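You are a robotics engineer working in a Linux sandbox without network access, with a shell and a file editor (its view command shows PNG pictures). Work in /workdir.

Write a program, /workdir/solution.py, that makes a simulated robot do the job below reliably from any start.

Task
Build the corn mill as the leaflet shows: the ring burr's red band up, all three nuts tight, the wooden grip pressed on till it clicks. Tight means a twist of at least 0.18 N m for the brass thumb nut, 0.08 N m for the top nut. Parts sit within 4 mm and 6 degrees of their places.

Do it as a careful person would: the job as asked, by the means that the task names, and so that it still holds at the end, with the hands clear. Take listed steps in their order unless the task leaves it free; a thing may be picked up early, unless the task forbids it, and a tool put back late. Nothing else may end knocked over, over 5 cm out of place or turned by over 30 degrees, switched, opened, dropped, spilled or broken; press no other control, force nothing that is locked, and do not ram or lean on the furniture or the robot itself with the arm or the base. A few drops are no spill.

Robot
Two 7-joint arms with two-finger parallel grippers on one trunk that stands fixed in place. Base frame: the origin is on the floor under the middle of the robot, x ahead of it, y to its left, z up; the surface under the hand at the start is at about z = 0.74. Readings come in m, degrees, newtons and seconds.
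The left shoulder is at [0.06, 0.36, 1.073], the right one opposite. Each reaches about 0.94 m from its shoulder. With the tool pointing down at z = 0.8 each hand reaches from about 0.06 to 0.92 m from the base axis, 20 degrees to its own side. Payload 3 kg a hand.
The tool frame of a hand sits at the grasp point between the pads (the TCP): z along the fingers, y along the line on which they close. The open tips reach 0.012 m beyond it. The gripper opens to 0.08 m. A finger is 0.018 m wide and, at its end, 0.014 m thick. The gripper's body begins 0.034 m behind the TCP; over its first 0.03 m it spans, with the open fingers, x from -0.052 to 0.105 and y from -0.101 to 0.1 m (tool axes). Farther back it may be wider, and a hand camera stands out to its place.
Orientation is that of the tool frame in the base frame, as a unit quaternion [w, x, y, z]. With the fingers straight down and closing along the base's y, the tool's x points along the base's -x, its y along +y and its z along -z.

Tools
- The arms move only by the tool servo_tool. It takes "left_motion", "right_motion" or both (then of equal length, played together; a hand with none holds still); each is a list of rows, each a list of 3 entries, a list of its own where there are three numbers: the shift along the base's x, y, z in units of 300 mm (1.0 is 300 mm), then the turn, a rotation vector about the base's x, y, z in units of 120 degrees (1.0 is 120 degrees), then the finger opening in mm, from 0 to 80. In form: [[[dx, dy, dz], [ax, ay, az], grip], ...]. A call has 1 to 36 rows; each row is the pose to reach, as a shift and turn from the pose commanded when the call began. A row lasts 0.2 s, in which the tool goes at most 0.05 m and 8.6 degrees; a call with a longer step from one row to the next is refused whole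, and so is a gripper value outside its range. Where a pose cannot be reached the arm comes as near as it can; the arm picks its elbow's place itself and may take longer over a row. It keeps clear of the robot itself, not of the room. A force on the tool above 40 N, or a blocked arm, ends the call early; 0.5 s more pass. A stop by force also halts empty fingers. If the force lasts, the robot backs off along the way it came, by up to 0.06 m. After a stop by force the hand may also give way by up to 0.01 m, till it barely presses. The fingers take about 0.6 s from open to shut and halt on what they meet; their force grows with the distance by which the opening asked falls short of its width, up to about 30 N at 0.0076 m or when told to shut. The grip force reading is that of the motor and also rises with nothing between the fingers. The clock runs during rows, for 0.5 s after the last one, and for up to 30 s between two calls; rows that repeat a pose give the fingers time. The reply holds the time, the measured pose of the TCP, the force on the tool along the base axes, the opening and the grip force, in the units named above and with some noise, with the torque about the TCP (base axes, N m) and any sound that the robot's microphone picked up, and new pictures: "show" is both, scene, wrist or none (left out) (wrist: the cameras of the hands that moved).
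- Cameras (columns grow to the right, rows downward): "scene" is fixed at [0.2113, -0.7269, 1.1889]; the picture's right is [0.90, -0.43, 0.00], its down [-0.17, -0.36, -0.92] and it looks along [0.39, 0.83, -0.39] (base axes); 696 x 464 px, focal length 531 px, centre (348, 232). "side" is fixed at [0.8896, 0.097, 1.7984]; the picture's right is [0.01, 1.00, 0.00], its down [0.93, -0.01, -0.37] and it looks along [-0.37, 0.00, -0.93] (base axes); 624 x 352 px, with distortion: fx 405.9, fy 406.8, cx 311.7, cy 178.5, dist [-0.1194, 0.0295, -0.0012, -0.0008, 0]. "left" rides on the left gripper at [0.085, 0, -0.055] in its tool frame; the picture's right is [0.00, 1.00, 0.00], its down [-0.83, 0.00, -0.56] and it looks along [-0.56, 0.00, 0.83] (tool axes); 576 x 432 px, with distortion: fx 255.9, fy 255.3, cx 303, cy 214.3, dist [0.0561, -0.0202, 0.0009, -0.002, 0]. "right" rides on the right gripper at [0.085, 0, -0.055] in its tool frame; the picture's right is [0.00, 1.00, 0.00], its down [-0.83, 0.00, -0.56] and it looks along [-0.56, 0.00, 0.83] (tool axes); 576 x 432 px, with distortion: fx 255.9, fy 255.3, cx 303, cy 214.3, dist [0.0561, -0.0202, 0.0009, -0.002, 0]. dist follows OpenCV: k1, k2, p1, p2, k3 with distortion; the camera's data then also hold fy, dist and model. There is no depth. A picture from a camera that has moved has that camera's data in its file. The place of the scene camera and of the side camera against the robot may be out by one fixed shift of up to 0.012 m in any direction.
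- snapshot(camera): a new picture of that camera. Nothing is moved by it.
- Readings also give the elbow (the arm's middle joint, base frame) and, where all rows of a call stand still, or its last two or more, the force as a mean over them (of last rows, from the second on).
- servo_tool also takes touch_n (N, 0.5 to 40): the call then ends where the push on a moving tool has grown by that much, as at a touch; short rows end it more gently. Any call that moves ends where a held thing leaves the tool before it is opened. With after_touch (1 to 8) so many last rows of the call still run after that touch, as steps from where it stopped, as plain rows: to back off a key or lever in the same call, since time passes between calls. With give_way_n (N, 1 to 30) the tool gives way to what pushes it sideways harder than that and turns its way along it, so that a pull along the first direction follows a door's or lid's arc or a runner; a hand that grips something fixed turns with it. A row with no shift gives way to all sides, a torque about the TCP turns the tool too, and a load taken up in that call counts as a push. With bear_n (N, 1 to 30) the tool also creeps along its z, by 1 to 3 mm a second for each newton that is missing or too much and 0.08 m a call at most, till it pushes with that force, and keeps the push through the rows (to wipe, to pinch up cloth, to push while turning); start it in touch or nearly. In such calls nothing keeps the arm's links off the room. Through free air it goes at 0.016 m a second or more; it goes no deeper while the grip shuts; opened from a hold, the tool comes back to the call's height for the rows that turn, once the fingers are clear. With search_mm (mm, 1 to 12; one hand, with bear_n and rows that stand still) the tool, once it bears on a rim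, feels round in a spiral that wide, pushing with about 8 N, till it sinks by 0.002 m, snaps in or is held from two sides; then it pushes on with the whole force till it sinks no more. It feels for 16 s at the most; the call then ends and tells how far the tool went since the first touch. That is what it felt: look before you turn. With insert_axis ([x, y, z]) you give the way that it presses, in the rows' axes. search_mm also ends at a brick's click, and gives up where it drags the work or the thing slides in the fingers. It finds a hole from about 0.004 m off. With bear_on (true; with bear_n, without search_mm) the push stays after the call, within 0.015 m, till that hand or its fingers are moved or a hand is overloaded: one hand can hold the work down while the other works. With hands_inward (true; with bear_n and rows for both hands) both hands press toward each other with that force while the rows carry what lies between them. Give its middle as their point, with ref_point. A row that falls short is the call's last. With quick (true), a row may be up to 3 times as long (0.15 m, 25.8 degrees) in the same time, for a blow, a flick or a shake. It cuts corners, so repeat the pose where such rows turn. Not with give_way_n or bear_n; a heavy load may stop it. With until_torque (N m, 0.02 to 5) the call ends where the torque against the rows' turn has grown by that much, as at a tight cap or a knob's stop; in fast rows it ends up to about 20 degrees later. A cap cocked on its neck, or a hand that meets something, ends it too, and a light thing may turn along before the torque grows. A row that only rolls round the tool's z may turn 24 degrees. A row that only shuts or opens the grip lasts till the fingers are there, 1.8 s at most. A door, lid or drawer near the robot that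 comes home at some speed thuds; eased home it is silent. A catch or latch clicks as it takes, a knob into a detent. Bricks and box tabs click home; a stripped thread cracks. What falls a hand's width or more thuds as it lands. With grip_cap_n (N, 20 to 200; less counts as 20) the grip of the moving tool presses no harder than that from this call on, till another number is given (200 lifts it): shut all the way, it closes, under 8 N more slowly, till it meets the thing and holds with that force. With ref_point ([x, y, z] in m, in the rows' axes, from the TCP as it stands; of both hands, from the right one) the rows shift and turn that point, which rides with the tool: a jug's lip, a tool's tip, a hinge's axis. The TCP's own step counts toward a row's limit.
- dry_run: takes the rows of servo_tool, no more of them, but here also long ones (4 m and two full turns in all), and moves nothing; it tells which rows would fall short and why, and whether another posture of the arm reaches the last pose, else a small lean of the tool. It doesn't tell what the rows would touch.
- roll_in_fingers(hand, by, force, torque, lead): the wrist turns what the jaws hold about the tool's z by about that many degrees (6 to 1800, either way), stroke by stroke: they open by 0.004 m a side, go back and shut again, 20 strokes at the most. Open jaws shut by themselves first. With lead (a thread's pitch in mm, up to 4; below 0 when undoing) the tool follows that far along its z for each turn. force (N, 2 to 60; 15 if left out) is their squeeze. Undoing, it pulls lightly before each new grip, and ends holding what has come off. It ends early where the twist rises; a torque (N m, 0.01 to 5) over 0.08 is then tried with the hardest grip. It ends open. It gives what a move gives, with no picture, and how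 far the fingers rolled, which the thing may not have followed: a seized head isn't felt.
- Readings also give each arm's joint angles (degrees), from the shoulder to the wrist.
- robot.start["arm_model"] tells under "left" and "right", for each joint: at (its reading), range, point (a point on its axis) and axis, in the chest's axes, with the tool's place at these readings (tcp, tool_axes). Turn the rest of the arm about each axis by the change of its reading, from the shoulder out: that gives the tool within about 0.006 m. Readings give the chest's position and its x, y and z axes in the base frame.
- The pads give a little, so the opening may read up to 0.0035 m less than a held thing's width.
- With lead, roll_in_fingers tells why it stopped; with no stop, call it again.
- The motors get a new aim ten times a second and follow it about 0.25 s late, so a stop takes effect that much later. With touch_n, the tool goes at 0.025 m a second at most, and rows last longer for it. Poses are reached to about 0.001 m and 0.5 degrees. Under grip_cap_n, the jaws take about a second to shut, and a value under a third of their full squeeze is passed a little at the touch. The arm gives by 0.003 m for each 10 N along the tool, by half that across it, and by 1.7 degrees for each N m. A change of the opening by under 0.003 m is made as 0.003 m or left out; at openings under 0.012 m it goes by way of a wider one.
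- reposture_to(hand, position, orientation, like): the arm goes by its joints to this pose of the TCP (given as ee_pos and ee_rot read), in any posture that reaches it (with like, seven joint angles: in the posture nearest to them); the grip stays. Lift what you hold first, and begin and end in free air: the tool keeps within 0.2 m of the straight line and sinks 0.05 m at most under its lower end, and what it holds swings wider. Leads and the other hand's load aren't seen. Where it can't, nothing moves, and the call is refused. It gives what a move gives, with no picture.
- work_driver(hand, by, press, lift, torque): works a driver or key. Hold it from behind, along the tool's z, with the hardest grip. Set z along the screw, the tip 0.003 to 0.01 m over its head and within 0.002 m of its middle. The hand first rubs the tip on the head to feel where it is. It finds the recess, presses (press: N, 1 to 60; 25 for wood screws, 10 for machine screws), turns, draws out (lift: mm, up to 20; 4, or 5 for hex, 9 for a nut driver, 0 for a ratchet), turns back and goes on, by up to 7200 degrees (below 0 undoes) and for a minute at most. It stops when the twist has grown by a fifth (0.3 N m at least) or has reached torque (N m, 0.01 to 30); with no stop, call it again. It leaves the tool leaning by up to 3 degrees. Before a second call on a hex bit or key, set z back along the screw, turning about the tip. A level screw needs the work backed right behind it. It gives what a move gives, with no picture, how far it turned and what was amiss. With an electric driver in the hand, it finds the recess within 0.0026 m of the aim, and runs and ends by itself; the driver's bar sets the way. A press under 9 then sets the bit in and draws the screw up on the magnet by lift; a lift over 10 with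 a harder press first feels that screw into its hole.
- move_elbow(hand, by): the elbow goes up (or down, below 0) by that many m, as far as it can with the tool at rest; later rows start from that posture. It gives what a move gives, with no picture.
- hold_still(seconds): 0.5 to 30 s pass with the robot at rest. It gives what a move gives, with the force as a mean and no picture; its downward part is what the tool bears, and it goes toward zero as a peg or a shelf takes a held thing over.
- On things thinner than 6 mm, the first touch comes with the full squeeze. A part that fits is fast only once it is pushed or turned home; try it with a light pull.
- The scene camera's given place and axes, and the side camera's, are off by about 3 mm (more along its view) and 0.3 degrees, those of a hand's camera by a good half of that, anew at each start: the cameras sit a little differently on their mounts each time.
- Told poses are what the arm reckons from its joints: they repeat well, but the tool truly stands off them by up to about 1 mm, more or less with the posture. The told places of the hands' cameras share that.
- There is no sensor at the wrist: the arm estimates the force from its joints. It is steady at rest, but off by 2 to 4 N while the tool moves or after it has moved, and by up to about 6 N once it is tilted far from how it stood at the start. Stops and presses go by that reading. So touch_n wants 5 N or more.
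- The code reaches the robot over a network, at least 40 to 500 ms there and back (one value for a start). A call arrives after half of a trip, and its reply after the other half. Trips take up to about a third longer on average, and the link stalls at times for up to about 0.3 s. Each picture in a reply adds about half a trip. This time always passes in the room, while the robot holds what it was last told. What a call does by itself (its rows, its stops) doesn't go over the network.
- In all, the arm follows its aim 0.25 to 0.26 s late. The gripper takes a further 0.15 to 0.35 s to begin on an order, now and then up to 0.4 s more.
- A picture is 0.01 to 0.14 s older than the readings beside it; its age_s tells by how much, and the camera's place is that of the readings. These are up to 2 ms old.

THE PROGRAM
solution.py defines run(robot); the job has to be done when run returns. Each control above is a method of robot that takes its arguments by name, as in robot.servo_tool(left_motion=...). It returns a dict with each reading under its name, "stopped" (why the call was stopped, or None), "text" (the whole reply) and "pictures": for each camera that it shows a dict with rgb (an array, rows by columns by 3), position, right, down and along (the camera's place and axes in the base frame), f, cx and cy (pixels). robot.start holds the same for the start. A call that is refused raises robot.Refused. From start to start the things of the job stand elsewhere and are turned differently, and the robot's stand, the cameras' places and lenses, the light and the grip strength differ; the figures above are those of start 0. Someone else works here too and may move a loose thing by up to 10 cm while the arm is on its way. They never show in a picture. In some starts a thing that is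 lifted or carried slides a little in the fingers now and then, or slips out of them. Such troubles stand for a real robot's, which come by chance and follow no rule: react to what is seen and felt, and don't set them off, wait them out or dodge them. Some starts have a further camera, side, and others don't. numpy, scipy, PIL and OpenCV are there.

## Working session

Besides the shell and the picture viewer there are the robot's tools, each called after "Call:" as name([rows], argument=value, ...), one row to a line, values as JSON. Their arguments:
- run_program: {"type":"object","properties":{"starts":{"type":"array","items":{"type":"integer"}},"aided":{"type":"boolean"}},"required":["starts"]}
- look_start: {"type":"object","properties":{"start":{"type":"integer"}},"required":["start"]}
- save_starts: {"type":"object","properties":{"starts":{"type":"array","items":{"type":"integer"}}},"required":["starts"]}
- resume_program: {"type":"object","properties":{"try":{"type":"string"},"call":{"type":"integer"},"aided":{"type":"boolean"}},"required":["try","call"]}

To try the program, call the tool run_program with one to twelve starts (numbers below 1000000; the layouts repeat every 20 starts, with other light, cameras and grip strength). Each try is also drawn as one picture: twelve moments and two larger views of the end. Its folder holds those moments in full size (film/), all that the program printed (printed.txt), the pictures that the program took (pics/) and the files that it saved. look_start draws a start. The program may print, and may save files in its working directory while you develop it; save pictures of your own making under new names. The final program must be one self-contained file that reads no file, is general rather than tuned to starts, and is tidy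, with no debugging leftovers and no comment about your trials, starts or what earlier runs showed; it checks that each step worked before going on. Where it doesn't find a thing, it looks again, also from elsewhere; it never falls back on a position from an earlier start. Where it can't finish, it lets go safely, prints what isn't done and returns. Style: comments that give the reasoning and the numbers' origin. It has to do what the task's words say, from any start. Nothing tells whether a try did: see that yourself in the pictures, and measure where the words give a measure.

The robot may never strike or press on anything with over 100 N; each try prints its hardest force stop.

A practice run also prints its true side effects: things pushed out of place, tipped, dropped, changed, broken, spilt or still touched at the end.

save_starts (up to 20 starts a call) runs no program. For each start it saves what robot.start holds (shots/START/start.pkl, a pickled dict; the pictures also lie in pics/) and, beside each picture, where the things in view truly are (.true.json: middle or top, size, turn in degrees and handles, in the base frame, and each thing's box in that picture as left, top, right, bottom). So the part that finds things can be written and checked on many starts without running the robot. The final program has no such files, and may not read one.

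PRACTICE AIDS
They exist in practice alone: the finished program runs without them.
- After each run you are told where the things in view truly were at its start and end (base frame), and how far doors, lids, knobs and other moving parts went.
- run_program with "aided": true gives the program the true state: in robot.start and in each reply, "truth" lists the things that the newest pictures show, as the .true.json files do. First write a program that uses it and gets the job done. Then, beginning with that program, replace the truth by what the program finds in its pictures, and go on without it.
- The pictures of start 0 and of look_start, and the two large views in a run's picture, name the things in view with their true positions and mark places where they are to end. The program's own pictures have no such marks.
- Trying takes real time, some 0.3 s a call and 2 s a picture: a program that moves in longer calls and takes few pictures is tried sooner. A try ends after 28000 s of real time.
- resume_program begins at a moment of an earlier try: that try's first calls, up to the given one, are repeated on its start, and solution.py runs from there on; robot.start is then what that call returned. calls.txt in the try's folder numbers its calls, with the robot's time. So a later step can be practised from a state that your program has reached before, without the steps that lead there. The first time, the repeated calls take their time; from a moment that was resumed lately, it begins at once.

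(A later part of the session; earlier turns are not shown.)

Call:
run_program(starts=[377,378,379,380,381,382,383,384,385,386,387,388], aided=true)

```text
start 377: the program ran to its end; ended at 1456 s after 682 calls; force stops 0; side effects: none; picture: runs/040_start377/film.png
truly, at the start (base frame, m): mill body middle [0.525, 0.025, 0.82], turned -92.0 degrees; meal drawer middle [0.322, 0.108, 0.758], turned -107.0 degrees; spindle middle [0.447, 0.193, 0.818], turned -81.0 degrees; cone burr middle [0.46, 0.407, 0.754], turned -37.0 degrees; ring burr middle [0.63, 0.337, 0.754], turned -21.0 degrees; copper hopper middle [0.32, 0.348, 0.765], turned 69.0 degrees; bridge middle [0.479, -0.41, 0.746], turned 122.0 degrees; spacer middle [0.499, -0.156, 0.75], turned -58.0 degrees; crank middle [0.351, -0.424, 0.751], turned -16.0 degrees; brass thumb nut middle [0.234, -0.035, 0.747], turned 36.0 degrees; brass thumb nut middle [0.301, -0.057, 0.747], turned -109.0 degrees; top nut middle [0.386, -0.056, 0.75], turned 0.0 degrees; wooden grip middle [0.26, -0.181, 0.756], turned 93.0 degrees; mill leaflet middle [0.755, 0.032, 0.873], turned -89.0 degrees; peg block middle [0.447, 0.193, 0.75], turned -81.0 degrees
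truly, at the end (base frame, m): mill body middle [0.525, 0.025, 0.82], turned -92.0 degrees; meal drawer middle [0.522, 0.025, 0.772], turned -92.0 degrees; spindle middle [0.548, 0.024, 0.862], turned -163.0 degrees; cone burr middle [0.547, 0.024, 0.823], turned 150.0 degrees; ring burr middle [0.548, 0.024, 0.821], turned 127.0 degrees; copper hopper middle [0.548, 0.025, 0.852], turned -170.0 degrees; bridge middle [0.547, 0.025, 0.884], turned 87.0 degrees; spacer middle [0.548, 0.024, 0.9], turned -100.0 degrees; crank middle [0.546, -0.015, 0.919], turned -92.0 degrees; brass thumb nut middle [0.545, -0.04, 0.897], turned 159.0 degrees; brass thumb nut middle [0.549, 0.088, 0.897], turned 124.0 degrees; top nut middle [0.548, 0.024, 0.931], turned 18.0 degrees; wooden grip middle [0.545, -0.055, 0.932], turned 106.0 degrees
#339 Trouble: the right arm can't move so.
#342 Trouble: the right arm can't move so.
#347 Trouble: the crank isn't where it was.
#674 The mill is built.

start 378: the program ran to its end; ended at 1421 s after 746 calls; force stops 0; side effects: none; picture: runs/040_start378/film.png
truly, at the start (base frame, m): mill body middle [0.528, 0.094, 0.82], turned -2.0 degrees; meal drawer middle [0.329, 0.384, 0.758], turned 178.0 degrees; spindle middle [0.429, 0.29, 0.818], turned -124.0 degrees; cone burr middle [0.52, 0.239, 0.754], turned 119.0 degrees; ring burr middle [0.657, 0.292, 0.754], turned 124.0 degrees; copper hopper middle [0.284, 0.049, 0.765], turned 110.0 degrees; bridge middle [0.511, -0.307, 0.746], turned -2.0 degrees; spacer middle [0.33, 0.171, 0.75], turned -5.0 degrees; crank middle [0.285, -0.078, 0.751], turned -139.0 degrees; brass thumb nut middle [0.398, -0.116, 0.747], turned 2.0 degrees; brass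 thumb nut middle [0.418, -0.037, 0.747], turned 58.0 degrees; top nut middle [0.496, -0.056, 0.75], turned 98.0 degrees; wooden grip middle [0.408, -0.228, 0.756], turned 24.0 degrees; peg block middle [0.429, 0.29, 0.75], turned -124.0 degrees; mill leaflet middle [0.768, -0.021, 0.873], turned -93.0 degrees
truly, at the end (base frame, m): mill body middle [0.525, 0.093, 0.82], turned -3.0 degrees; meal drawer middle [0.525, 0.091, 0.772], turned -3.0 degrees; spindle middle [0.527, 0.116, 0.862], turned -133.0 degrees; cone burr middle [0.526, 0.116, 0.823], turned -62.0 degrees; ring burr middle [0.527, 0.117, 0.821], turned -14.0 degrees; copper hopper middle [0.526, 0.116, 0.852], turned 154.0 degrees; bridge middle [0.526, 0.115, 0.884], turned -4.0 degrees; spacer middle [0.526, 0.116, 0.9], turned 156.0 degrees; crank middle [0.566, 0.114, 0.919], turned -3.0 degrees; brass thumb nut middle [0.59, 0.112, 0.897], turned 52.0 degrees; brass thumb nut middle [0.463, 0.119, 0.897], turned -86.0 degrees; top nut middle [0.527, 0.116, 0.931], turned 103.0 degrees; wooden grip middle [0.606, 0.112, 0.932], turned 82.0 degrees
#198 Trouble: the bridge slipped out of the fingers.
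#744 The mill is built.

start 379: the program ran to its end; ended at 1343 s after 687 calls; force stops 0; side effects: none; picture: runs/040_start379/film.png
truly, at the start (base frame, m): mill body middle [0.447, 0.07, 0.82], turned -76.0 degrees; meal drawer middle [0.406, 0.276, 0.758], turned -102.0 degrees; spindle middle [0.624, 0.235, 0.818], turned -80.0 degrees; cone burr middle [0.539, 0.375, 0.754], turned 119.0 degrees; ring burr middle [0.451, 0.402, 0.754], turned 34.0 degrees; copper hopper middle [0.329, 0.427, 0.765], turned -19.0 degrees; bridge middle [0.469, -0.202, 0.746], turned -114.0 degrees; spacer middle [0.295, 0.249, 0.75], turned 82.0 degrees; crank middle [0.615, -0.013, 0.751], turned -55.0 degrees; brass thumb nut middle [0.356, -0.18, 0.747], turned 33.0 degrees; brass thumb nut middle [0.286, 0.045, 0.747], turned 97.0 degrees; top nut middle [0.286, -0.166, 0.75], turned 107.0 degrees; wooden grip middle [0.594, -0.13, 0.756], turned 113.0 degrees; peg block middle [0.624, 0.235, 0.75], turned -80.0 degrees; mill leaflet middle [0.816, 0.119, 0.873], turned -85.0 degrees
truly, at the end (base frame, m): mill body middle [0.446, 0.07, 0.82], turned -76.0 degrees; meal drawer middle [0.443, 0.069, 0.772], turned -76.0 degrees; spindle middle [0.468, 0.075, 0.862], turned -148.0 degrees; cone burr middle [0.468, 0.075, 0.822], turned 159.0 degrees; ring burr middle [0.468, 0.076, 0.821], turned 47.0 degrees; copper hopper middle [0.468, 0.075, 0.852], turned 43.0 degrees; bridge middle [0.467, 0.076, 0.884], turned -77.0 degrees; spacer middle [0.468, 0.075, 0.9], turned 7.0 degrees; crank middle [0.477, 0.037, 0.919], turned -77.0 degrees; brass thumb nut middle [0.483, 0.013, 0.897], turned -22.0 degrees; brass thumb nut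 middle [0.453, 0.137, 0.897], turned -8.0 degrees; top nut middle [0.468, 0.075, 0.931], turned 94.0 degrees; wooden grip middle [0.486, -0.002, 0.933], turned 121.0 degrees
#685 The mill is built.

start 380: the program ran to its end; ended at 1306 s after 695 calls; force stops 0; side effects: none; picture: runs/040_start380/film.png
truly, at the start (base frame, m): mill body middle [0.555, 0.115, 0.82], turned 174.0 degrees; meal drawer middle [0.473, 0.332, 0.758], turned -72.0 degrees; spindle middle [0.64, 0.309, 0.818], turned -86.0 degrees; cone burr middle [0.687, 0.221, 0.754], turned -90.0 degrees; ring burr middle [0.667, 0.418, 0.754], turned -93.0 degrees; copper hopper middle [0.506, 0.472, 0.765], turned 157.0 degrees; bridge middle [0.735, -0.196, 0.746], turned 172.0 degrees; spacer middle [0.716, -0.02, 0.75], turned 178.0 degrees; crank middle [0.677, -0.281, 0.751], turned -18.0 degrees; brass thumb nut middle [0.64, -0.114, 0.747], turned -38.0 degrees; brass thumb nut middle [0.403, 0.014, 0.747], turned -115.0 degrees; top nut middle [0.533, -0.339, 0.75], turned 128.0 degrees; wooden grip middle [0.514, -0.11, 0.756], turned -75.0 degrees; peg block middle [0.64, 0.309, 0.75], turned -86.0 degrees
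truly, at the end (base frame, m): mill body middle [0.554, 0.115, 0.82], turned 174.0 degrees; meal drawer middle [0.555, 0.118, 0.772], turned 174.0 degrees; spindle middle [0.552, 0.093, 0.862], turned -77.0 degrees; cone burr middle [0.552, 0.093, 0.823], turned 90.0 degrees; ring burr middle [0.551, 0.093, 0.821], turned -130.0 degrees; copper hopper middle [0.552, 0.093, 0.852], turned 27.0 degrees; bridge middle [0.552, 0.094, 0.884], turned 174.0 degrees; spacer middle [0.552, 0.094, 0.9], turned -52.0 degrees; crank middle [0.512, 0.099, 0.919], turned 173.0 degrees; brass thumb nut middle [0.488, 0.1, 0.897], turned -12.0 degrees; brass thumb nut middle [0.616, 0.086, 0.897], turned 95.0 degrees; top nut middle [0.551, 0.094, 0.931], turned -178.0 degrees; wooden grip middle [0.473, 0.103, 0.932], turned -22.0 degrees
#693 The mill is built.

start 381: the program ran to its end; ended at 1449 s after 723 calls; force stops 0; side effects: none; picture: runs/040_start381/film.png
truly, at the start (base frame, m): mill body middle [0.458, 0.007, 0.82], turned -91.0 degrees; meal drawer middle [0.293, 0.251, 0.758], turned 83.0 degrees; spindle middle [0.486, 0.219, 0.818], turned -90.0 degrees; cone burr middle [0.424, 0.468, 0.754], turned 38.0 degrees; ring burr middle [0.581, 0.278, 0.754], turned 139.0 degrees; copper hopper middle [0.293, 0.437, 0.765], turned 152.0 degrees; bridge middle [0.529, -0.229, 0.746], turned 9.0 degrees; spacer middle [0.53, 0.142, 0.75], turned -107.0 degrees; crank middle [0.296, 0.033, 0.751], turned 138.0 degrees; brass thumb nut middle [0.315, -0.11, 0.747], turned -178.0 degrees; brass thumb nut middle [0.309, 0.127, 0.747], turned 132.0 degrees; top nut middle [0.609, -0.16, 0.75], turned 163.0 degrees; wooden grip middle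 [0.404, -0.208, 0.756], turned -22.0 degrees; peg block middle [0.486, 0.219, 0.75], turned -90.0 degrees; mill leaflet middle [0.764, 0.002, 0.873], turned -85.0 degrees
truly, at the end (base frame, m): mill body middle [0.457, 0.007, 0.82], turned -91.0 degrees; meal drawer middle [0.455, 0.008, 0.772], turned -91.0 degrees; spindle middle [0.478, 0.006, 0.862], turned -101.0 degrees; cone burr middle [0.479, 0.007, 0.823], turned 16.0 degrees; ring burr middle [0.479, 0.007, 0.821], turned 93.0 degrees; copper hopper middle [0.479, 0.007, 0.852], turned 84.0 degrees; bridge middle [0.479, 0.007, 0.884], turned 89.0 degrees; spacer middle [0.477, 0.006, 0.9], turned 120.0 degrees; crank middle [0.477, -0.034, 0.919], turned -90.0 degrees; brass thumb nut middle [0.481, 0.071, 0.897], turned -34.0 degrees; brass thumb nut middle [0.478, -0.057, 0.897], turned 150.0 degrees; top nut middle [0.477, 0.006, 0.931], turned -103.0 degrees; wooden grip middle [0.477, -0.073, 0.932], turned 8.0 degrees
#351 Trouble: the crank slipped out of the fingers.
#721 The mill is built.

start 382: the program ran to its end; ended at 1464 s after 748 calls; force stops 1, the hardest at 40 N; side effects: none; picture: runs/040_start382/film.png
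truly, at the start (base frame, m): mill body middle [0.406, -0.009, 0.82], turned -91.0 degrees; meal drawer middle [0.339, 0.179, 0.758], turned -71.0 degrees; spindle middle [0.496, 0.136, 0.818], turned -97.0 degrees; cone burr middle [0.504, 0.263, 0.754], turned 67.0 degrees; ring burr middle [0.56, 0.339, 0.754], turned -98.0 degrees; copper hopper middle [0.379, 0.322, 0.765], turned 179.0 degrees; bridge middle [0.57, -0.27, 0.746], turned -148.0 degrees; spacer middle [0.231, -0.155, 0.75], turned -178.0 degrees; crank middle [0.392, -0.173, 0.751], turned -179.0 degrees; brass thumb nut middle [0.454, -0.264, 0.747], turned 28.0 degrees; brass thumb nut middle [0.242, -0.05, 0.747], turned -37.0 degrees; top nut middle [0.283, -0.285, 0.75], turned 64.0 degrees; wooden grip middle [0.385, -0.237, 0.756], turned 137.0 degrees; mill leaflet middle [0.715, 0.036, 0.873], turned -108.0 degrees; peg block middle [0.496, 0.136, 0.75], turned -97.0 degrees
truly, at the end (base frame, m): mill body middle [0.405, -0.009, 0.82], turned -92.0 degrees; meal drawer middle [0.403, -0.008, 0.772], turned -92.0 degrees; spindle middle [0.427, -0.009, 0.862], turned -162.0 degrees; cone burr middle [0.427, -0.009, 0.823], turned 80.0 degrees; ring burr middle [0.428, -0.009, 0.821], turned -100.0 degrees; copper hopper middle [0.429, -0.009, 0.852], turned 103.0 degrees; bridge middle [0.427, -0.008, 0.884], turned -92.0 degrees; spacer middle [0.426, -0.009, 0.9], turned 97.0 degrees; crank middle [0.425, -0.049, 0.919], turned -92.0 degrees; brass thumb nut middle [0.43, 0.055, 0.897], turned -127.0 degrees; brass thumb nut middle [0.425, -0.073, 0.897], turned 13.0 degrees; top nut middle [0.426, -0.009, 0.931], turned -174.0 degrees; wooden grip middle [0.423, -0.088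, 0.932], turned 102.0 degrees
#443 Trouble: the top nut isn't where it was.
#746 The mill is built.

start 383: the program ran to its end; ended at 1395 s after 682 calls; force stops 0; side effects: none; picture: runs/040_start383/film.png
truly, at the start (base frame, m): mill body middle [0.552, -0.12, 0.82], turned 84.0 degrees; meal drawer middle [0.448, 0.108, 0.758], turned -67.0 degrees; spindle middle [0.667, 0.102, 0.818], turned -72.0 degrees; cone burr middle [0.708, 0.009, 0.754], turned -158.0 degrees; ring burr middle [0.655, 0.249, 0.754], turned 133.0 degrees; copper hopper middle [0.483, 0.283, 0.765], turned 157.0 degrees; bridge middle [0.783, -0.329, 0.746], turned -168.0 degrees; spacer middle [0.684, -0.087, 0.75], turned -171.0 degrees; crank middle [0.63, -0.458, 0.751], turned 119.0 degrees; brass thumb nut middle [0.377, -0.086, 0.747], turned 60.0 degrees; brass thumb nut middle [0.407, -0.256, 0.747], turned -71.0 degrees; top nut middle [0.325, -0.025, 0.75], turned 67.0 degrees; wooden grip middle [0.394, -0.404, 0.756], turned 1.0 degrees; peg block middle [0.667, 0.102, 0.75], turned -72.0 degrees; mill leaflet middle [0.85, -0.059, 0.873], turned -88.0 degrees
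truly, at the end (base frame, m): mill body middle [0.551, -0.12, 0.82], turned 84.0 degrees; meal drawer middle [0.553, -0.12, 0.772], turned 84.0 degrees; spindle middle [0.529, -0.117, 0.862], turned -105.0 degrees; cone burr middle [0.529, -0.117, 0.823], turned 12.0 degrees; ring burr middle [0.528, -0.118, 0.821], turned -84.0 degrees; copper hopper middle [0.527, -0.118, 0.852], turned -63.0 degrees; bridge middle [0.529, -0.118, 0.884], turned 84.0 degrees; spacer middle [0.53, -0.118, 0.9], turned 56.0 degrees; crank middle [0.533, -0.078, 0.919], turned 85.0 degrees; brass thumb nut middle [0.535, -0.054, 0.897], turned 32.0 degrees; brass thumb nut middle [0.522, -0.181, 0.897], turned 142.0 degrees; top nut middle [0.53, -0.117, 0.931], turned 48.0 degrees; wooden grip middle [0.537, -0.039, 0.932], turned -140.0 degrees
#679 The mill is built.

start 384: the program ran to its end; ended at 1363 s after 648 calls; force stops 0; side effects: none; picture: runs/040_start384/film.png
truly, at the start (base frame, m): mill body middle [0.458, 0.06, 0.82], turned -95.0 degrees; meal drawer middle [0.343, 0.338, 0.758], turned 85.0 degrees; spindle middle [0.539, 0.212, 0.818], turned -85.0 degrees; cone burr middle [0.454, 0.342, 0.754], turned 160.0 degrees; ring burr middle [0.591, 0.431, 0.754], turned -126.0 degrees; copper hopper middle [0.376, 0.498, 0.765], turned 122.0 degrees; bridge middle [0.677, -0.204, 0.746], turned -71.0 degrees; spacer middle [0.567, -0.157, 0.75], turned -114.0 degrees; crank middle [0.449, -0.181, 0.751], turned 88.0 degrees; brass thumb nut middle [0.278, 0.017, 0.747], turned -8.0 degrees; brass thumb nut middle [0.275, 0.114, 0.747], turned -51.0 degrees; top nut middle [0.293, -0.182, 0.75], turned -19.0 degrees; wooden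 grip middle [0.575, -0.096, 0.756], turned -176.0 degrees; mill leaflet middle [0.745, 0.149, 0.873], turned -84.0 degrees; peg block middle [0.539, 0.212, 0.75], turned -85.0 degrees
truly, at the end (base frame, m): mill body middle [0.458, 0.06, 0.82], turned -95.0 degrees; meal drawer middle [0.455, 0.06, 0.772], turned -95.0 degrees; spindle middle [0.481, 0.058, 0.862], turned -165.0 degrees; cone burr middle [0.481, 0.058, 0.823], turned 121.0 degrees; ring burr middle [0.481, 0.058, 0.821], turned -176.0 degrees; copper hopper middle [0.48, 0.058, 0.852], turned 165.0 degrees; bridge middle [0.48, 0.058, 0.884], turned -96.0 degrees; spacer middle [0.481, 0.057, 0.9], turned -167.0 degrees; crank middle [0.477, 0.018, 0.919], turned -96.0 degrees; brass thumb nut middle [0.486, 0.121, 0.897], turned -119.0 degrees; brass thumb nut middle [0.475, -0.006, 0.897], turned -7.0 degrees; top nut middle [0.481, 0.057, 0.931], turned -43.0 degrees; wooden grip middle [0.473, -0.022, 0.932], turned -167.0 degrees; roller middle [0.518, -0.74, 0.763], turned 0.0 degrees
#646 The mill is built.

start 385: the program ran to its end; ended at 1415 s after 705 calls; force stops 0; side effects: none; picture: runs/040_start385/film.png
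truly, at the start (base frame, m): mill body middle [0.412, 0.09, 0.82], turned -84.0 degrees; meal drawer middle [0.299, 0.245, 0.758], turned -92.0 degrees; spindle middle [0.472, 0.273, 0.818], turned -56.0 degrees; cone burr middle [0.56, 0.242, 0.754], turned -155.0 degrees; ring burr middle [0.418, 0.446, 0.754], turned -138.0 degrees; copper hopper middle [0.29, 0.432, 0.765], turned 96.0 degrees; bridge middle [0.568, 0.035, 0.746], turned -111.0 degrees; spacer middle [0.593, 0.177, 0.75], turned 83.0 degrees; crank middle [0.464, -0.076, 0.751], turned 97.0 degrees; brass thumb nut middle [0.264, 0.008, 0.747], turned -56.0 degrees; brass thumb nut middle [0.238, -0.083, 0.747], turned 141.0 degrees; top nut middle [0.365, -0.283, 0.75], turned -53.0 degrees; wooden grip middle [0.402, -0.193, 0.756], turned -77.0 degrees; mill leaflet middle [0.736, 0.063, 0.873], turned -89.0 degrees; peg block middle [0.472, 0.273, 0.75], turned -56.0 degrees
truly, at the end (base frame, m): mill body middle [0.412, 0.09, 0.82], turned -84.0 degrees; meal drawer middle [0.409, 0.089, 0.772], turned -84.0 degrees; spindle middle [0.434, 0.092, 0.862], turned -94.0 degrees; cone burr middle [0.435, 0.092, 0.823], turned 84.0 degrees; ring burr middle [0.434, 0.091, 0.821], turned -147.0 degrees; copper hopper middle [0.434, 0.092, 0.852], turned 134.0 degrees; bridge middle [0.434, 0.093, 0.884], turned -85.0 degrees; spacer middle [0.435, 0.092, 0.9], turned -121.0 degrees; crank middle [0.439, 0.052, 0.919], turned -84.0 degrees; brass thumb nut middle [0.428, 0.155, 0.897], turned -128.0 degrees; brass thumb nut middle [0.44, 0.028, 0.897], turned -175.0 degrees; top nut middle [0.435, 0.092, 0.931], turned -147.0 degrees; wooden grip middle [0.443, 0.013, 0.932], turned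 -43.0 degrees; roller middle [0.518, -0.74, 0.763], turned 0.0 degrees
#363 Trouble: the crank isn't where it was.
#700 The mill is built.

start 386: the program ran to its end; ended at 1794 s after 775 calls; force stops 0; side effects: none; picture: runs/040_start386/film.png
truly, at the start (base frame, m): mill body middle [0.414, -0.063, 0.82], turned -88.0 degrees; meal drawer middle [0.302, 0.105, 0.758], turned -73.0 degrees; spindle middle [0.48, 0.124, 0.818], turned -79.0 degrees; cone burr middle [0.564, 0.021, 0.754], turned -174.0 degrees; ring burr middle [0.456, 0.213, 0.754], turned -105.0 degrees; copper hopper middle [0.328, 0.324, 0.765], turned -146.0 degrees; bridge middle [0.493, -0.219, 0.746], turned 8.0 degrees; spacer middle [0.236, -0.03, 0.75], turned -76.0 degrees; crank middle [0.538, -0.362, 0.751], turned 54.0 degrees; brass thumb nut middle [0.462, -0.413, 0.747], turned -109.0 degrees; brass thumb nut middle [0.28, -0.13, 0.747], turned 107.0 degrees; top nut middle [0.303, -0.322, 0.75], turned 100.0 degrees; wooden grip middle [0.31, -0.217, 0.756], turned -175.0 degrees; mill leaflet middle [0.766, -0.117, 0.873], turned -85.0 degrees; peg block middle [0.48, 0.124, 0.75], turned -79.0 degrees
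truly, at the end (base frame, m): mill body middle [0.414, -0.062, 0.82], turned -88.0 degrees; meal drawer middle [0.411, -0.063, 0.772], turned -88.0 degrees; spindle middle [0.436, -0.061, 0.862], turned -99.0 degrees; cone burr middle [0.436, -0.061, 0.823], turned 80.0 degrees; ring burr middle [0.436, -0.062, 0.821], turned 107.0 degrees; copper hopper middle [0.436, -0.062, 0.852], turned 137.0 degrees; bridge middle [0.436, -0.061, 0.884], turned 92.0 degrees; spacer middle [0.437, -0.062, 0.9], turned 135.0 degrees; crank middle [0.437, -0.101, 0.919], turned -88.0 degrees; brass thumb nut middle [0.439, -0.125, 0.897], turned 37.0 degrees; brass thumb nut middle [0.433, 0.003, 0.897], turned 28.0 degrees; top nut middle [0.436, -0.062, 0.931], turned 31.0 degrees; wooden grip middle [0.439, -0.141, 0.932], turned 176.0 degrees; mustard powder tin middle [0.338, 0.87, 0.749], turned -90.0 degrees
#22 Trouble: the drawer isn't where it was.
#100 Trouble: the drawer doesn't go into its opening.
#773 The mill is built.

start 387: the program ran to its end; ended at 1522 s after 687 calls; force stops 0; side effects: none; picture: runs/040_start387/film.png
truly, at the start (base frame, m): mill body middle [0.494, 0.071, 0.82], turned 1.0 degrees; meal drawer middle [0.566, 0.345, 0.758], turned 90.0 degrees; spindle middle [0.461, 0.219, 0.818], turned -96.0 degrees; cone burr middle [0.632, 0.254, 0.754], turned -106.0 degrees; ring burr middle [0.683, 0.414, 0.754], turned 103.0 degrees; copper hopper middle [0.389, 0.402, 0.765], turned 144.0 degrees; bridge middle [0.632, -0.154, 0.746], turned -50.0 degrees; spacer middle [0.473, -0.385, 0.75], turned -130.0 degrees; crank middle [0.508, -0.249, 0.751], turned -97.0 degrees; brass thumb nut middle [0.331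, -0.049, 0.747], turned -38.0 degrees; brass thumb nut middle [0.635, 0.068, 0.747], turned 164.0 degrees; top nut middle [0.499, -0.163, 0.75], turned -41.0 degrees; wooden grip middle [0.443, -0.057, 0.756], turned -1.0 degrees; peg block middle [0.461, 0.219, 0.75], turned -96.0 degrees; mill leaflet middle [0.873, 0.085, 0.873], turned -91.0 degrees
truly, at the end (base frame, m): mill body middle [0.493, 0.071, 0.82], turned 1.0 degrees; meal drawer middle [0.493, 0.068, 0.772], turned 1.0 degrees; spindle middle [0.493, 0.093, 0.862], turned -127.0 degrees; cone burr middle [0.493, 0.094, 0.823], turned 113.0 degrees; ring burr middle [0.493, 0.094, 0.821], turned 74.0 degrees; copper hopper middle [0.492, 0.094, 0.852], turned -173.0 degrees; bridge middle [0.492, 0.093, 0.884], turned 1.0 degrees; spacer middle [0.493, 0.093, 0.9], turned 154.0 degrees; crank middle [0.533, 0.094, 0.919], turned 2.0 degrees; brass thumb nut middle [0.557, 0.094, 0.897], turned 35.0 degrees; brass thumb nut middle [0.429, 0.093, 0.897], turned -111.0 degrees; top nut middle [0.493, 0.093, 0.931], turned -33.0 degrees; wooden grip middle [0.572, 0.095, 0.932], turned 48.0 degrees
#685 The mill is built.

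start 388: the program ran to its end; ended at 1333 s after 686 calls; force stops 0; side effects: none; picture: runs/040_start388/film.png
truly, at the start (base frame, m): mill body middle [0.421, -0.03, 0.82], turned -90.0 degrees; meal drawer middle [0.398, 0.16, 0.758], turned -148.0 degrees; spindle middle [0.54, 0.142, 0.818], turned -77.0 degrees; cone burr middle [0.576, 0.303, 0.754], turned -12.0 degrees; ring burr middle [0.646, 0.197, 0.754], turned -127.0 degrees; copper hopper middle [0.339, 0.347, 0.765], turned -45.0 degrees; bridge middle [0.361, -0.364, 0.746], turned -166.0 degrees; spacer middle [0.249, -0.163, 0.75], turned 112.0 degrees; crank middle [0.267, -0.035, 0.751], turned -41.0 degrees; brass thumb nut middle [0.345, -0.215, 0.747], turned 112.0 degrees; brass thumb nut middle [0.31, -0.278, 0.747], turned -167.0 degrees; top nut middle [0.446, -0.162, 0.75], turned -26.0 degrees; wooden grip middle [0.438, -0.235, 0.756], turned 88.0 degrees; peg block middle [0.54, 0.142, 0.75], turned -77.0 degrees; mill leaflet middle [0.689, -0.138, 0.873], turned -96.0 degrees
truly, at the end (base frame, m): mill body middle [0.419, -0.031, 0.82], turned -90.0 degrees; meal drawer middle [0.417, -0.031, 0.772], turned -90.0 degrees; spindle middle [0.442, -0.031, 0.862], turned -158.0 degrees; cone burr middle [0.442, -0.031, 0.823], turned -37.0 degrees; ring burr middle [0.442, -0.031, 0.821], turned -157.0 degrees; copper hopper middle [0.443, -0.031, 0.852], turned -109.0 degrees; bridge middle [0.442, -0.03, 0.884], turned -91.0 degrees; spacer middle [0.442, -0.031, 0.9], turned 15.0 degrees; crank middle [0.444, -0.07, 0.919], turned -88.0 degrees; brass thumb nut middle [0.442, -0.095, 0.897], turned 138.0 degrees; brass thumb nut middle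 [0.442, 0.033, 0.897], turned 159.0 degrees; top nut middle [0.442, -0.031, 0.931], turned 37.0 degrees; wooden grip middle [0.445, -0.11, 0.932], turned 107.0 degrees
#684 The mill is built.
```

```bash
cd /workdir; ls; ls runs | tail -20; grep -n "passed its limit" runs/040_*/notes.txt; wc -l src/*.py; awk 'length>120' src/*.py | head
```

```text
__pycache__
all_true.txt
dev
notes.txt
pics
proto
runs
shots
solution.py
src
start0
v
036_start371
036_start372
036_start373
037_start373
038_start374
038_start375
039_start375
039_start376
040_start377
040_start378
040_start379
040_start380
040_start381
040_start382
040_start383
040_start384
040_start385
040_start386
040_start387
040_start388
runs/040_start382/notes.txt:478:#378 t929 serv stack>fetch>set_aside>slide r p[158.4 -20.7  22.5] yaw -176 lean 0 F[ 1.0  0.0 -0.4] w6.7 {'touch_n': 15} ['stops so far: 1, the hardest at 40 N', 'stopped in row 2 (right hand): the force on the tool passed its limit at 40 N (the readings are from after the stop); the commanded pose is now the measured one']
   109 src/a_geometry.py
   273 src/b_shapes.py
   266 src/c_arms.py
   274 src/d_planner.py
   254 src/e_fit.py
   326 src/f_eyes.py
   427 src/g_porter.py
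   436 src/h_job.py
  2365 total
```

```bash
cd /workdir/dev; cat nut.py; cat n.py; cat build.sh
```

```text
import sys; from re2 import *
for run in sys.argv[1:]:
    prev=None; out=[]; first=None
    for n,e in log(run).items():
        T={t['name']:t for t in e['truth'] or []}
        ref='spindle' if 'spindle' in T else 'cone burr'
        if 'top nut' in T and ref in T and 0.9<T['top nut']['centre'][2]<0.94:
            r=wrap(T['top nut']['yaw']-T[ref]['yaw'])
            if first is None: first=(r,ref)
            r=(n,T['top nut']['yaw'],2160-wrap(r-first[0]))
            if prev is None or r[1:]!=prev[1:]: out.append('#%d:%.0f'%(n,r[2]))
            prev=r
    print(run,first,' '.join(out))
import sys,re
# usage: n.py run from to [-v]   (call numbers); hides travel and snapshots unless -v
a,b=int(sys.argv[2]),int(sys.argv[3]); n=0
for l in open('/workdir/runs/%s/notes.txt'%sys.argv[1]):
    m=re.match(r'#(\d+)',l)
    if m: n=int(m.group(1))
    if not a<=n<=b: continue
    if '-v' not in sys.argv and m and (' snap ' in l or (' repo ' in l and '[\'' not in l)): continue
    if '-e' in sys.argv and m and not re.search("stopped|heard|search_mm",l): continue
    l=re.sub(r'\[\s+','[',l.rstrip()); l=re.sub(r'  +',' ',l); l=re.sub(r'(serv|snap|repo|roll) (\S*>)?(\w+>\w+)',r'\3',l); l=l.replace('stopped: stopped in ','').replace(" lean 0.0","").replace("{'touch_n': 6}","T6")
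    print(l[:260])
#!/bin/sh
cd /workdir
cat src/*.py > solution.py
[ "$1" = dev ] && cat dev/hooks.py >> solution.py
python -m py_compile solution.py && wc -l solution.py
```

```bash
cd /workdir/dev; python n.py 040_start382 368 392 -v; echo; python n.py 040_start377 330 350 -v; echo; python n.py 040_start386 88 112
```

```text
#368 t916 travel>reposture r p[438.4 81.1 230.6] yaw 116 lean 2 F[2.4 -0.7 -0.5] w0.0 q[-7 -9 -5 146 1 44 -37]
#369 t918 travel>reposture r p[164.3 -22.7 79.4] yaw -177 lean 0 F[1.8 0.3 -2.1] w0.0 q[34 7 -5 158 2 15 -64]
#371 t920 surround>look r p[164.2 -22.5 79.8] yaw -177 lean 0 F[2.0 0.2 -1.9] w0.0 ['taken']
 confirm crank [162.5 8.6 0.1] yaw -86.5 ERR[-0.5 1.1 -0.0] dyaw 0.6 trueyaw -179.0 sup 0.80/244 (0.5s)
 confirm grip [229.7 -35.4 0.1] yaw 91.9 ERR[0.5 -0.1 0.0] sup 0.56/209 (0.1s)
#372 t922 surround>advance r p[164.4 -23.9 47.6] yaw -176 lean 0 F[0.2 1.6 0.7] w0.0 T6
#374 t923 surround>look r p[164.4 -23.8 47.7] yaw -176 lean 0 F[0.4 1.5 0.6] w0.0 ['taken']
 confirm crank [162.4 8.5 0.1] yaw -86.6 ERR[-0.7 1.0 -0.0] dyaw 0.5 trueyaw -179.0 sup 0.76/287 (0.3s)
 confirm grip [229.5 -35.6 0.1] yaw 91.9 ERR[0.3 -0.2 0.0] sup 0.49/271 0.49/271 (0.2s)
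#375 t926 surround>advance r p[164.0 -23.0 22.9] yaw -176 lean 0 F[1.2 -0.7 0.1] w0.0 T6
#376 t927 pinch>surround r p[164.1 -23.0 22.4] yaw -176 lean 0 F[1.2 -0.2 5.6] w0.0
#377 t928 pinch>set_grip r p[164.1 -23.0 22.4] yaw -176 lean 0 F[1.1 -0.2 5.2] w0.0
#378 t929 set_aside>slide r p[158.4 -20.7 22.5] yaw -176 lean 0 F[1.0 0.0 -0.4] w6.7 {'touch_n': 15} ['stops so far: 1, the hardest at 40 N', 'stopped in row 2 (right hand): the force on the tool passed its limit at 40 N (the readings are from after the stop);
#379 t931 slide>set_grip r p[158.6 -20.8 22.5] yaw -176 lean 0 F[2.1 0.7 0.2] w0.0 ['stops so far: 1, the hardest at 40 N']
#380 t932 set_aside>slide r p[158.3 -21.0 82.5] yaw -176 lean 0 F[1.3 0.9 -0.3] w0.0 ['stops so far: 1, the hardest at 40 N']
#382 t933 slide>look r p[158.4 -20.9 82.3] yaw -176 lean 0 F[1.3 0.8 -0.3] w0.0 ['taken']
 confirm crank [157.2 11.4 0.2] yaw -86.8 ERR[0.3 1.1 0.1] dyaw 0.3 trueyaw -179.0 sup 0.82/238 (0.3s)
 PLAN crank right hold 5 cost 4.4
#383 t936 surround>set_grip r p[158.4 -20.9 82.4] yaw -176 lean 0 F[1.4 0.8 -0.4] w0.0 ['stops so far: 1, the hardest at 40 N']
#384 t938 travel>reposture r p[159.3 -20.4 79.7] yaw -176 lean 0 F[1.1 -0.4 -0.5] w0.0 q[38 8 -7 157 3 16 -64] ['stops so far: 1, the hardest at 40 N']
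#386 t938 surround>look r p[159.3 -20.5 79.7] yaw -176 lean 0 F[1.0 -0.5 -0.3] w0.0 ['taken']
 confirm crank [157.3 11.3 0.2] yaw -86.8 ERR[0.4 1.0 0.1] dyaw 0.3 trueyaw -179.0 sup 0.81/243 (0.3s)
 confirm grip [229.7 -35.5 0.1] yaw 91.9 ERR[0.5 -0.2 0.0] sup 0.58/216 (0.1s)
#387 t941 surround>advance r p[158.9 -20.9 47.4] yaw -177 lean 0 F[1.8 0.1 0.7] w0.0 T6 ['stops so far: 1, the hardest at 40 N']
#389 t942 surround>look r p[158.7 -21.0 47.5] yaw -177 lean 0 F[1.8 0.1 0.8] w0.0 ['taken']
 confirm crank [157.4 11.4 0.2] yaw -86.8 ERR[0.5 1.1 0.1] dyaw 0.3 trueyaw -179.0 sup 0.74/291 (0.3s)
 confirm grip [229.6 -35.4 0.1] yaw 91.9 ERR[0.5 -0.1 0.0] sup 0.46/290 0.46/290 (0.2s)
#390 t944 surround>advance r p[159.1 -20.6 23.7] yaw -177 lean 0 F[0.4 0.4 -0.4] w0.0 T6 ['stops so far: 1, the hardest at 40 N']
#391 t946 pinch>surround r p[159.2 -19.9 22.4] yaw -177 lean 0 F[0.7 -0.9 6.1] w0.0 ['stops so far: 1, the hardest at 40 N']
#392 t946 pinch>set_grip r p[159.2 -19.9 22.4] yaw -177 lean 0 F[1.1 -0.8 5.7] w0.0 ['stops so far: 1, the hardest at 40 N']

#330 t914 sink>advance l p[-0.8 0.6 166.1] yaw 0 lean 0 F[-0.1 1.1 2.2] w18.0 T6
#331 t916 stack>set_grip l p[-0.9 0.7 166.0] yaw -0 lean 1 F[-0.2 1.6 0.5] w26.2
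#332 t917 stack>retreat l p[-0.8 0.2 230.1] yaw -0 lean 1 F[-0.1 0.9 -1.7] w26.2
#334 t919 check_seat>look l p[-0.7 0.2 230.2] yaw -0 lean 1 F[0.2 1.1 -1.6] w26.2 ['taken']
 measure_mill mill body [547.0 24.6 739.9] yaw -92.1 ERR[-0.3 -0.5 -0.1] dyaw -0.1 sup (0.4s)
 measure_pin spindle [-0.0 0.0 50.0] yaw 0.0 lean 0.3 ERR[-0.8 0.4 -0.1] dyaw 0.9 trueyaw -153.0 sup 0.28/45 (0.0s)
 measure_rise spacer [-0.5 -0.2 150.1] yaw 0.0 lean 0.6 ERR[-0.1 -0.1 0.0] sup 0.82/63 (0.0s)
==== STEP 14 fit the crank at call 334 cpu 120
 PLAN crank right hold 1 cost 7.5
#335 t922 surround>set_grip r p[733.7 -219.9 410.5] yaw 47 lean 0 F[0.7 1.4 -0.8] w29.7
#336 t924 travel>reposture l p[-423.9 2.9 336.7] yaw 69 lean 2 F[0.6 0.4 -0.1] w26.2 q[-3 -6 -7 125 1 61 -34]
#337 t926 travel>reposture l p[-666.0 -272.5 410.2] yaw 137 lean 0 F[1.0 0.2 -0.6] w26.2 q[-52 -26 -2 133 -1 72 -9]
REFUSED reposture_to right stack>fetch>take>pinch>surround>start>travel>reposture it found no way there; nothing moved
#338 t930 travel>reposture r p[677.5 -162.9 231.4] yaw 145 lean 7 F[0.4 1.8 -1.1] w29.7 q[6 -22 -49 151 -33 47 -70]
REFUSED reposture_to right stack>fetch>take>pinch>surround>start>travel>reposture it found no way there; nothing moved
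#339 t931 travel>reposture r p[578.5 -148.7 140.2] yaw -160 lean 6 F[0.4 1.7 -0.9] w29.7 q[35 -20 -72 160 -49 34 -101]
REFUSED reposture_to right stack>fetch>take>pinch>surround>start>travel>reposture it found no way there; nothing moved
PRINT Trouble: the right arm can't move so.
#340 t936 serv recover r p[579.0 -148.7 230.4] yaw -160 lean 6 F[0.2 0.8 -0.8] w29.7 {'touch_n': 15}
 PLAN crank right hold 1 cost 9.2
#341 t938 surround>set_grip r p[578.9 -148.7 230.4] yaw -160 lean 6 F[0.3 0.8 -0.9] w29.7
REFUSED reposture_to right stack>fetch>take>pinch>surround>start>travel>reposture it found no way there; nothing moved
#342 t940 travel>reposture r p[512.8 -149.8 132.4] yaw -132 lean 4 F[1.7 1.2 -0.2] w29.7 q[44 -28 -75 163 -55 38 -117]
REFUSED reposture_to right stack>fetch>take>pinch>surround>start>travel>reposture it found no way there; nothing moved
REFUSED reposture_to right stack>fetch>take>pinch>surround>start>travel>reposture it found no way there; nothing moved
PRINT Trouble: the right arm can't move so.
#343 t945 serv recover r p[512.9 -150.2 230.2] yaw -132 lean 3 F[1.4 2.0 -1.8] w29.7 {'touch_n': 15}
 PLAN crank right hold 0 cost 12.5
#344 t947 surround>set_grip r p[512.9 -150.0 230.1] yaw -132 lean 3 F[1.4 2.0 -1.8] w29.7
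#345 t952 travel>reposture r p[453.0 -185.8 74.3] yaw 76 lean 0 F[1.2 1.4 -0.4] w29.7 q[-91 -12 95 170 54 14 -33]
#347 t954 surround>look r p[452.9 -185.7 74.3] yaw 76 lean 0 F[1.2 1.5 -0.5] w29.7 ['taken']
 search crank [527.8 -240.7 0.1] yaw 93.5 ERR[0.3 -1.3 0.0] dyaw 0.4 trueyaw 1.0
 search took 1s
 confirm crank [527.8 -240.7 0.1] yaw 93.5 ERR[0.3 -1.3 0.0] dyaw 0.4 trueyaw 1.0 sup 0.03/237 0.05/137 0.58/253 0.79/258 (0.9s)
PRINT Trouble: the crank isn't where it was.
#348 t962 serv recover r p[452.8 -186.3 230.3] yaw 76 lean 0 F[1.1 2.1 -0.6] w29.7 {'touch_n': 15}
 PLAN crank right hold 1 cost 10.5
#349 t964 surround>set_grip r p[452.8 -186.4 230.2] yaw 76 lean 0 F[1.1 2.1 -0.6] w29.7
#350 t968 travel>reposture r p[525.6 -208.9 74.0] yaw -87 lean 0 F[0.1 1.3 -0.9] w29.7 q[-99 -48 98 167 86 48 98]

#88 t203 sink>advance l p[-0.3 -139.6 35.9] yaw -90 lean 27 F[1.6 0.0 -1.7] w55.7 T6
#89 t206 insert_drawer>advance l p[0.0 -108.5 36.1] yaw -90 lean 27 F[0.3 -0.9 2.3] w55.7 T6 ['stopped in row 10 (left hand): TOUCH']
#90 t207 insert_drawer>advance l p[0.1 -110.7 36.0] yaw -90 lean 27 F[-0.1 0.0 3.0] w55.7
#91 t208 insert_drawer>advance l p[0.3 -107.6 36.1] yaw -90 lean 27 F[2.2 -0.9 -0.5] w55.7 T6 ['stopped in row 3 (left hand): TOUCH']
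#92 t211 serv insert_drawer l p[-0.4 -139.1 35.5] yaw -90 lean 27 F[1.7 1.8 3.7] w55.7
#93 t212 serv insert_drawer l p[-1.0 -139.6 44.0] yaw -90 lean 26 F[0.5 -1.1 -0.4] w55.7 T6
 measure_mill mill body [438.3 -62.7 740.4] yaw -87.8 ERR[0.5 0.8 0.4] dyaw 0.2 sup (0.7s)
 measure_load drawer [-0.4 -164.3 22.5] yaw 0.1 lean 0.5 ERR[0.3 -0.1 1.9] dyaw 0.3 sup 0.29/697 0.23/569 0.28/537 0.54/707 (0.8s)
#96 t217 sink>advance l p[1.0 -139.0 38.2] yaw -91 lean 26 F[0.7 -1.0 0.8] w55.7 T6
#97 t219 insert_drawer>advance l p[0.4 -131.3 37.5] yaw -91 lean 26 F[0.5 -0.0 -1.1] w55.7 T6 ['stopped in row 4 (left hand): TOUCH']
#98 t220 insert_drawer>advance l p[0.3 -133.1 38.0] yaw -91 lean 26 F[1.0 -0.7 -1.8] w55.7
#99 t222 insert_drawer>advance l p[-0.1 -131.1 37.6] yaw -91 lean 26 F[0.7 -1.5 -0.2] w55.7 T6 ['stopped in row 2 (left hand): TOUCH']
#100 t223 serv insert_drawer l p[-0.1 -139.1 38.7] yaw -90 lean 26 F[0.6 -0.1 0.4] w55.7
PRINT Trouble: the drawer doesn't go into its opening.
#101 t232 serv recover l p[0.4 -138.7 235.4] yaw -90 lean 26 F[1.6 -0.5 -1.9] w55.7 {'touch_n': 15}
 measure_load drawer [-313.8 247.0 59.6] yaw 178.0 lean 0.5 ERR[-0.4 0.3 1.0] dyaw 0.2 sup 0.39/685 0.26/669 0.32/619 0.56/708 (1.5s)
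#106 t250 sink>advance l p[-314.3 222.4 21.8] yaw 88 lean 26 F[-1.5 0.6 0.3] w55.7 T6 ['stopped in row 21 (left hand): TOUCH']
#107 t252 let_go>set_grip l p[-314.4 222.5 21.7] yaw 88 lean 26 F[-1.2 0.1 -0.2] w63.6
#108 t254 recover>put_down l p[-314.6 221.8 81.8] yaw 88 lean 26 F[1.5 0.9 -0.6] w63.6
 confirm drawer [-313.9 247.0 -0.4] yaw 178.5 ERR[0.2 0.1 0.0] dyaw -0.3 sup 0.63/502 (0.5s)
 PLAN drawer left hold 1 cost 2.2
#111 t261 surround>set_grip l p[-314.4 221.9 82.1] yaw 88 lean 26 F[1.2 0.2 -0.4] w69.6
```

```bash
cd /workdir/dev; python nut.py $(cd ../runs; ls -d 040_*) 2>&1 | cut -c1-250
```

```text
040_start377 (-179.0, 'spindle') #403:2160 #437:2156 #460:2151 #471:2030 #482:2268 #493:2135 #504:2142 #531:2155 #556:2160 #582:2160 #606:2160 #615:2160 #624:2160 #674:2160
040_start378 (-124.0, 'spindle') #458:2160 #496:2153 #523:2150 #538:2029 #553:2269 #568:2135 #583:2141 #608:2159 #636:2159 #662:2159 #694:2159 #726:2159 #744:2160
040_start379 (-119.0, 'spindle') #416:2160 #450:2157 #473:2155 #484:2034 #495:2273 #506:2138 #517:2143 #539:2159 #561:2159 #592:2159 #616:2159 #629:2159 #638:2160 #667:2160 #685:2159
040_start380 (-101.0, 'spindle') #404:2160 #438:2158 #461:2157 #476:2036 #491:2275 #506:2135 #521:2140 #546:2159 #571:2160 #596:2160 #628:2160 #637:2160 #646:2160 #693:2160
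040_start381 (-3.0, 'spindle') #453:2160 #490:2157 #513:2152 #524:2031 #535:2270 #546:2136 #557:2142 #585:2159 #615:2159 #641:2159 #665:2159 #674:2159 #703:2160 #721:2159
040_start382 (-135.0, 'spindle') #473:2160 #515:2155 #538:2148 #561:2142 #572:2016 #583:2022 #610:2033 #637:2036 #663:2036 #687:2037 #696:2037 #746:2037
040_start383 (153.0, 'spindle') #418:2160 #452:2147 #475:2140 #486:2019 #497:2256 #508:2132 #519:2138 #544:2154 #578:2160 #602:2160 #626:2159 #661:2160 #679:2160
040_start384 (122.0, 'spindle') #389:2160 #423:2156 #446:2154 #457:2032 #468:2270 #479:2135 #490:2141 #520:2160 #550:2160 #573:2159 #597:2159 #628:2159 #646:2160
040_start385 (-53.0, 'spindle') #425:2160 #459:2153 #482:2152 #493:2031 #504:2268 #515:2139 #526:2142 #555:2160 #581:2160 #606:2160 #630:2160 #643:2160 #652:2160 #681:2161 #700:2160
040_start386 (129.0, 'spindle') #496:2160 #530:2153 #553:2149 #564:2027 #575:2264 #586:2136 #597:2141 #626:2159 #651:2160 #680:2159 #704:2160 #717:2160 #726:2159 #755:2160 #773:2159
040_start387 (94.0, 'spindle') #403:2160 #441:2153 #468:2144 #483:2023 #498:2261 #513:2135 #528:2142 #550:2161 #573:2161 #601:2160 #633:2160 #685:2160
040_start388 (-165.0, 'spindle') #421:2160 #455:2159 #478:2161 #489:2039 #500:2275 #511:2137 #522:2145 #553:2160 #585:2160 #613:2160 #637:2160 #666:2161 #684:2160
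```

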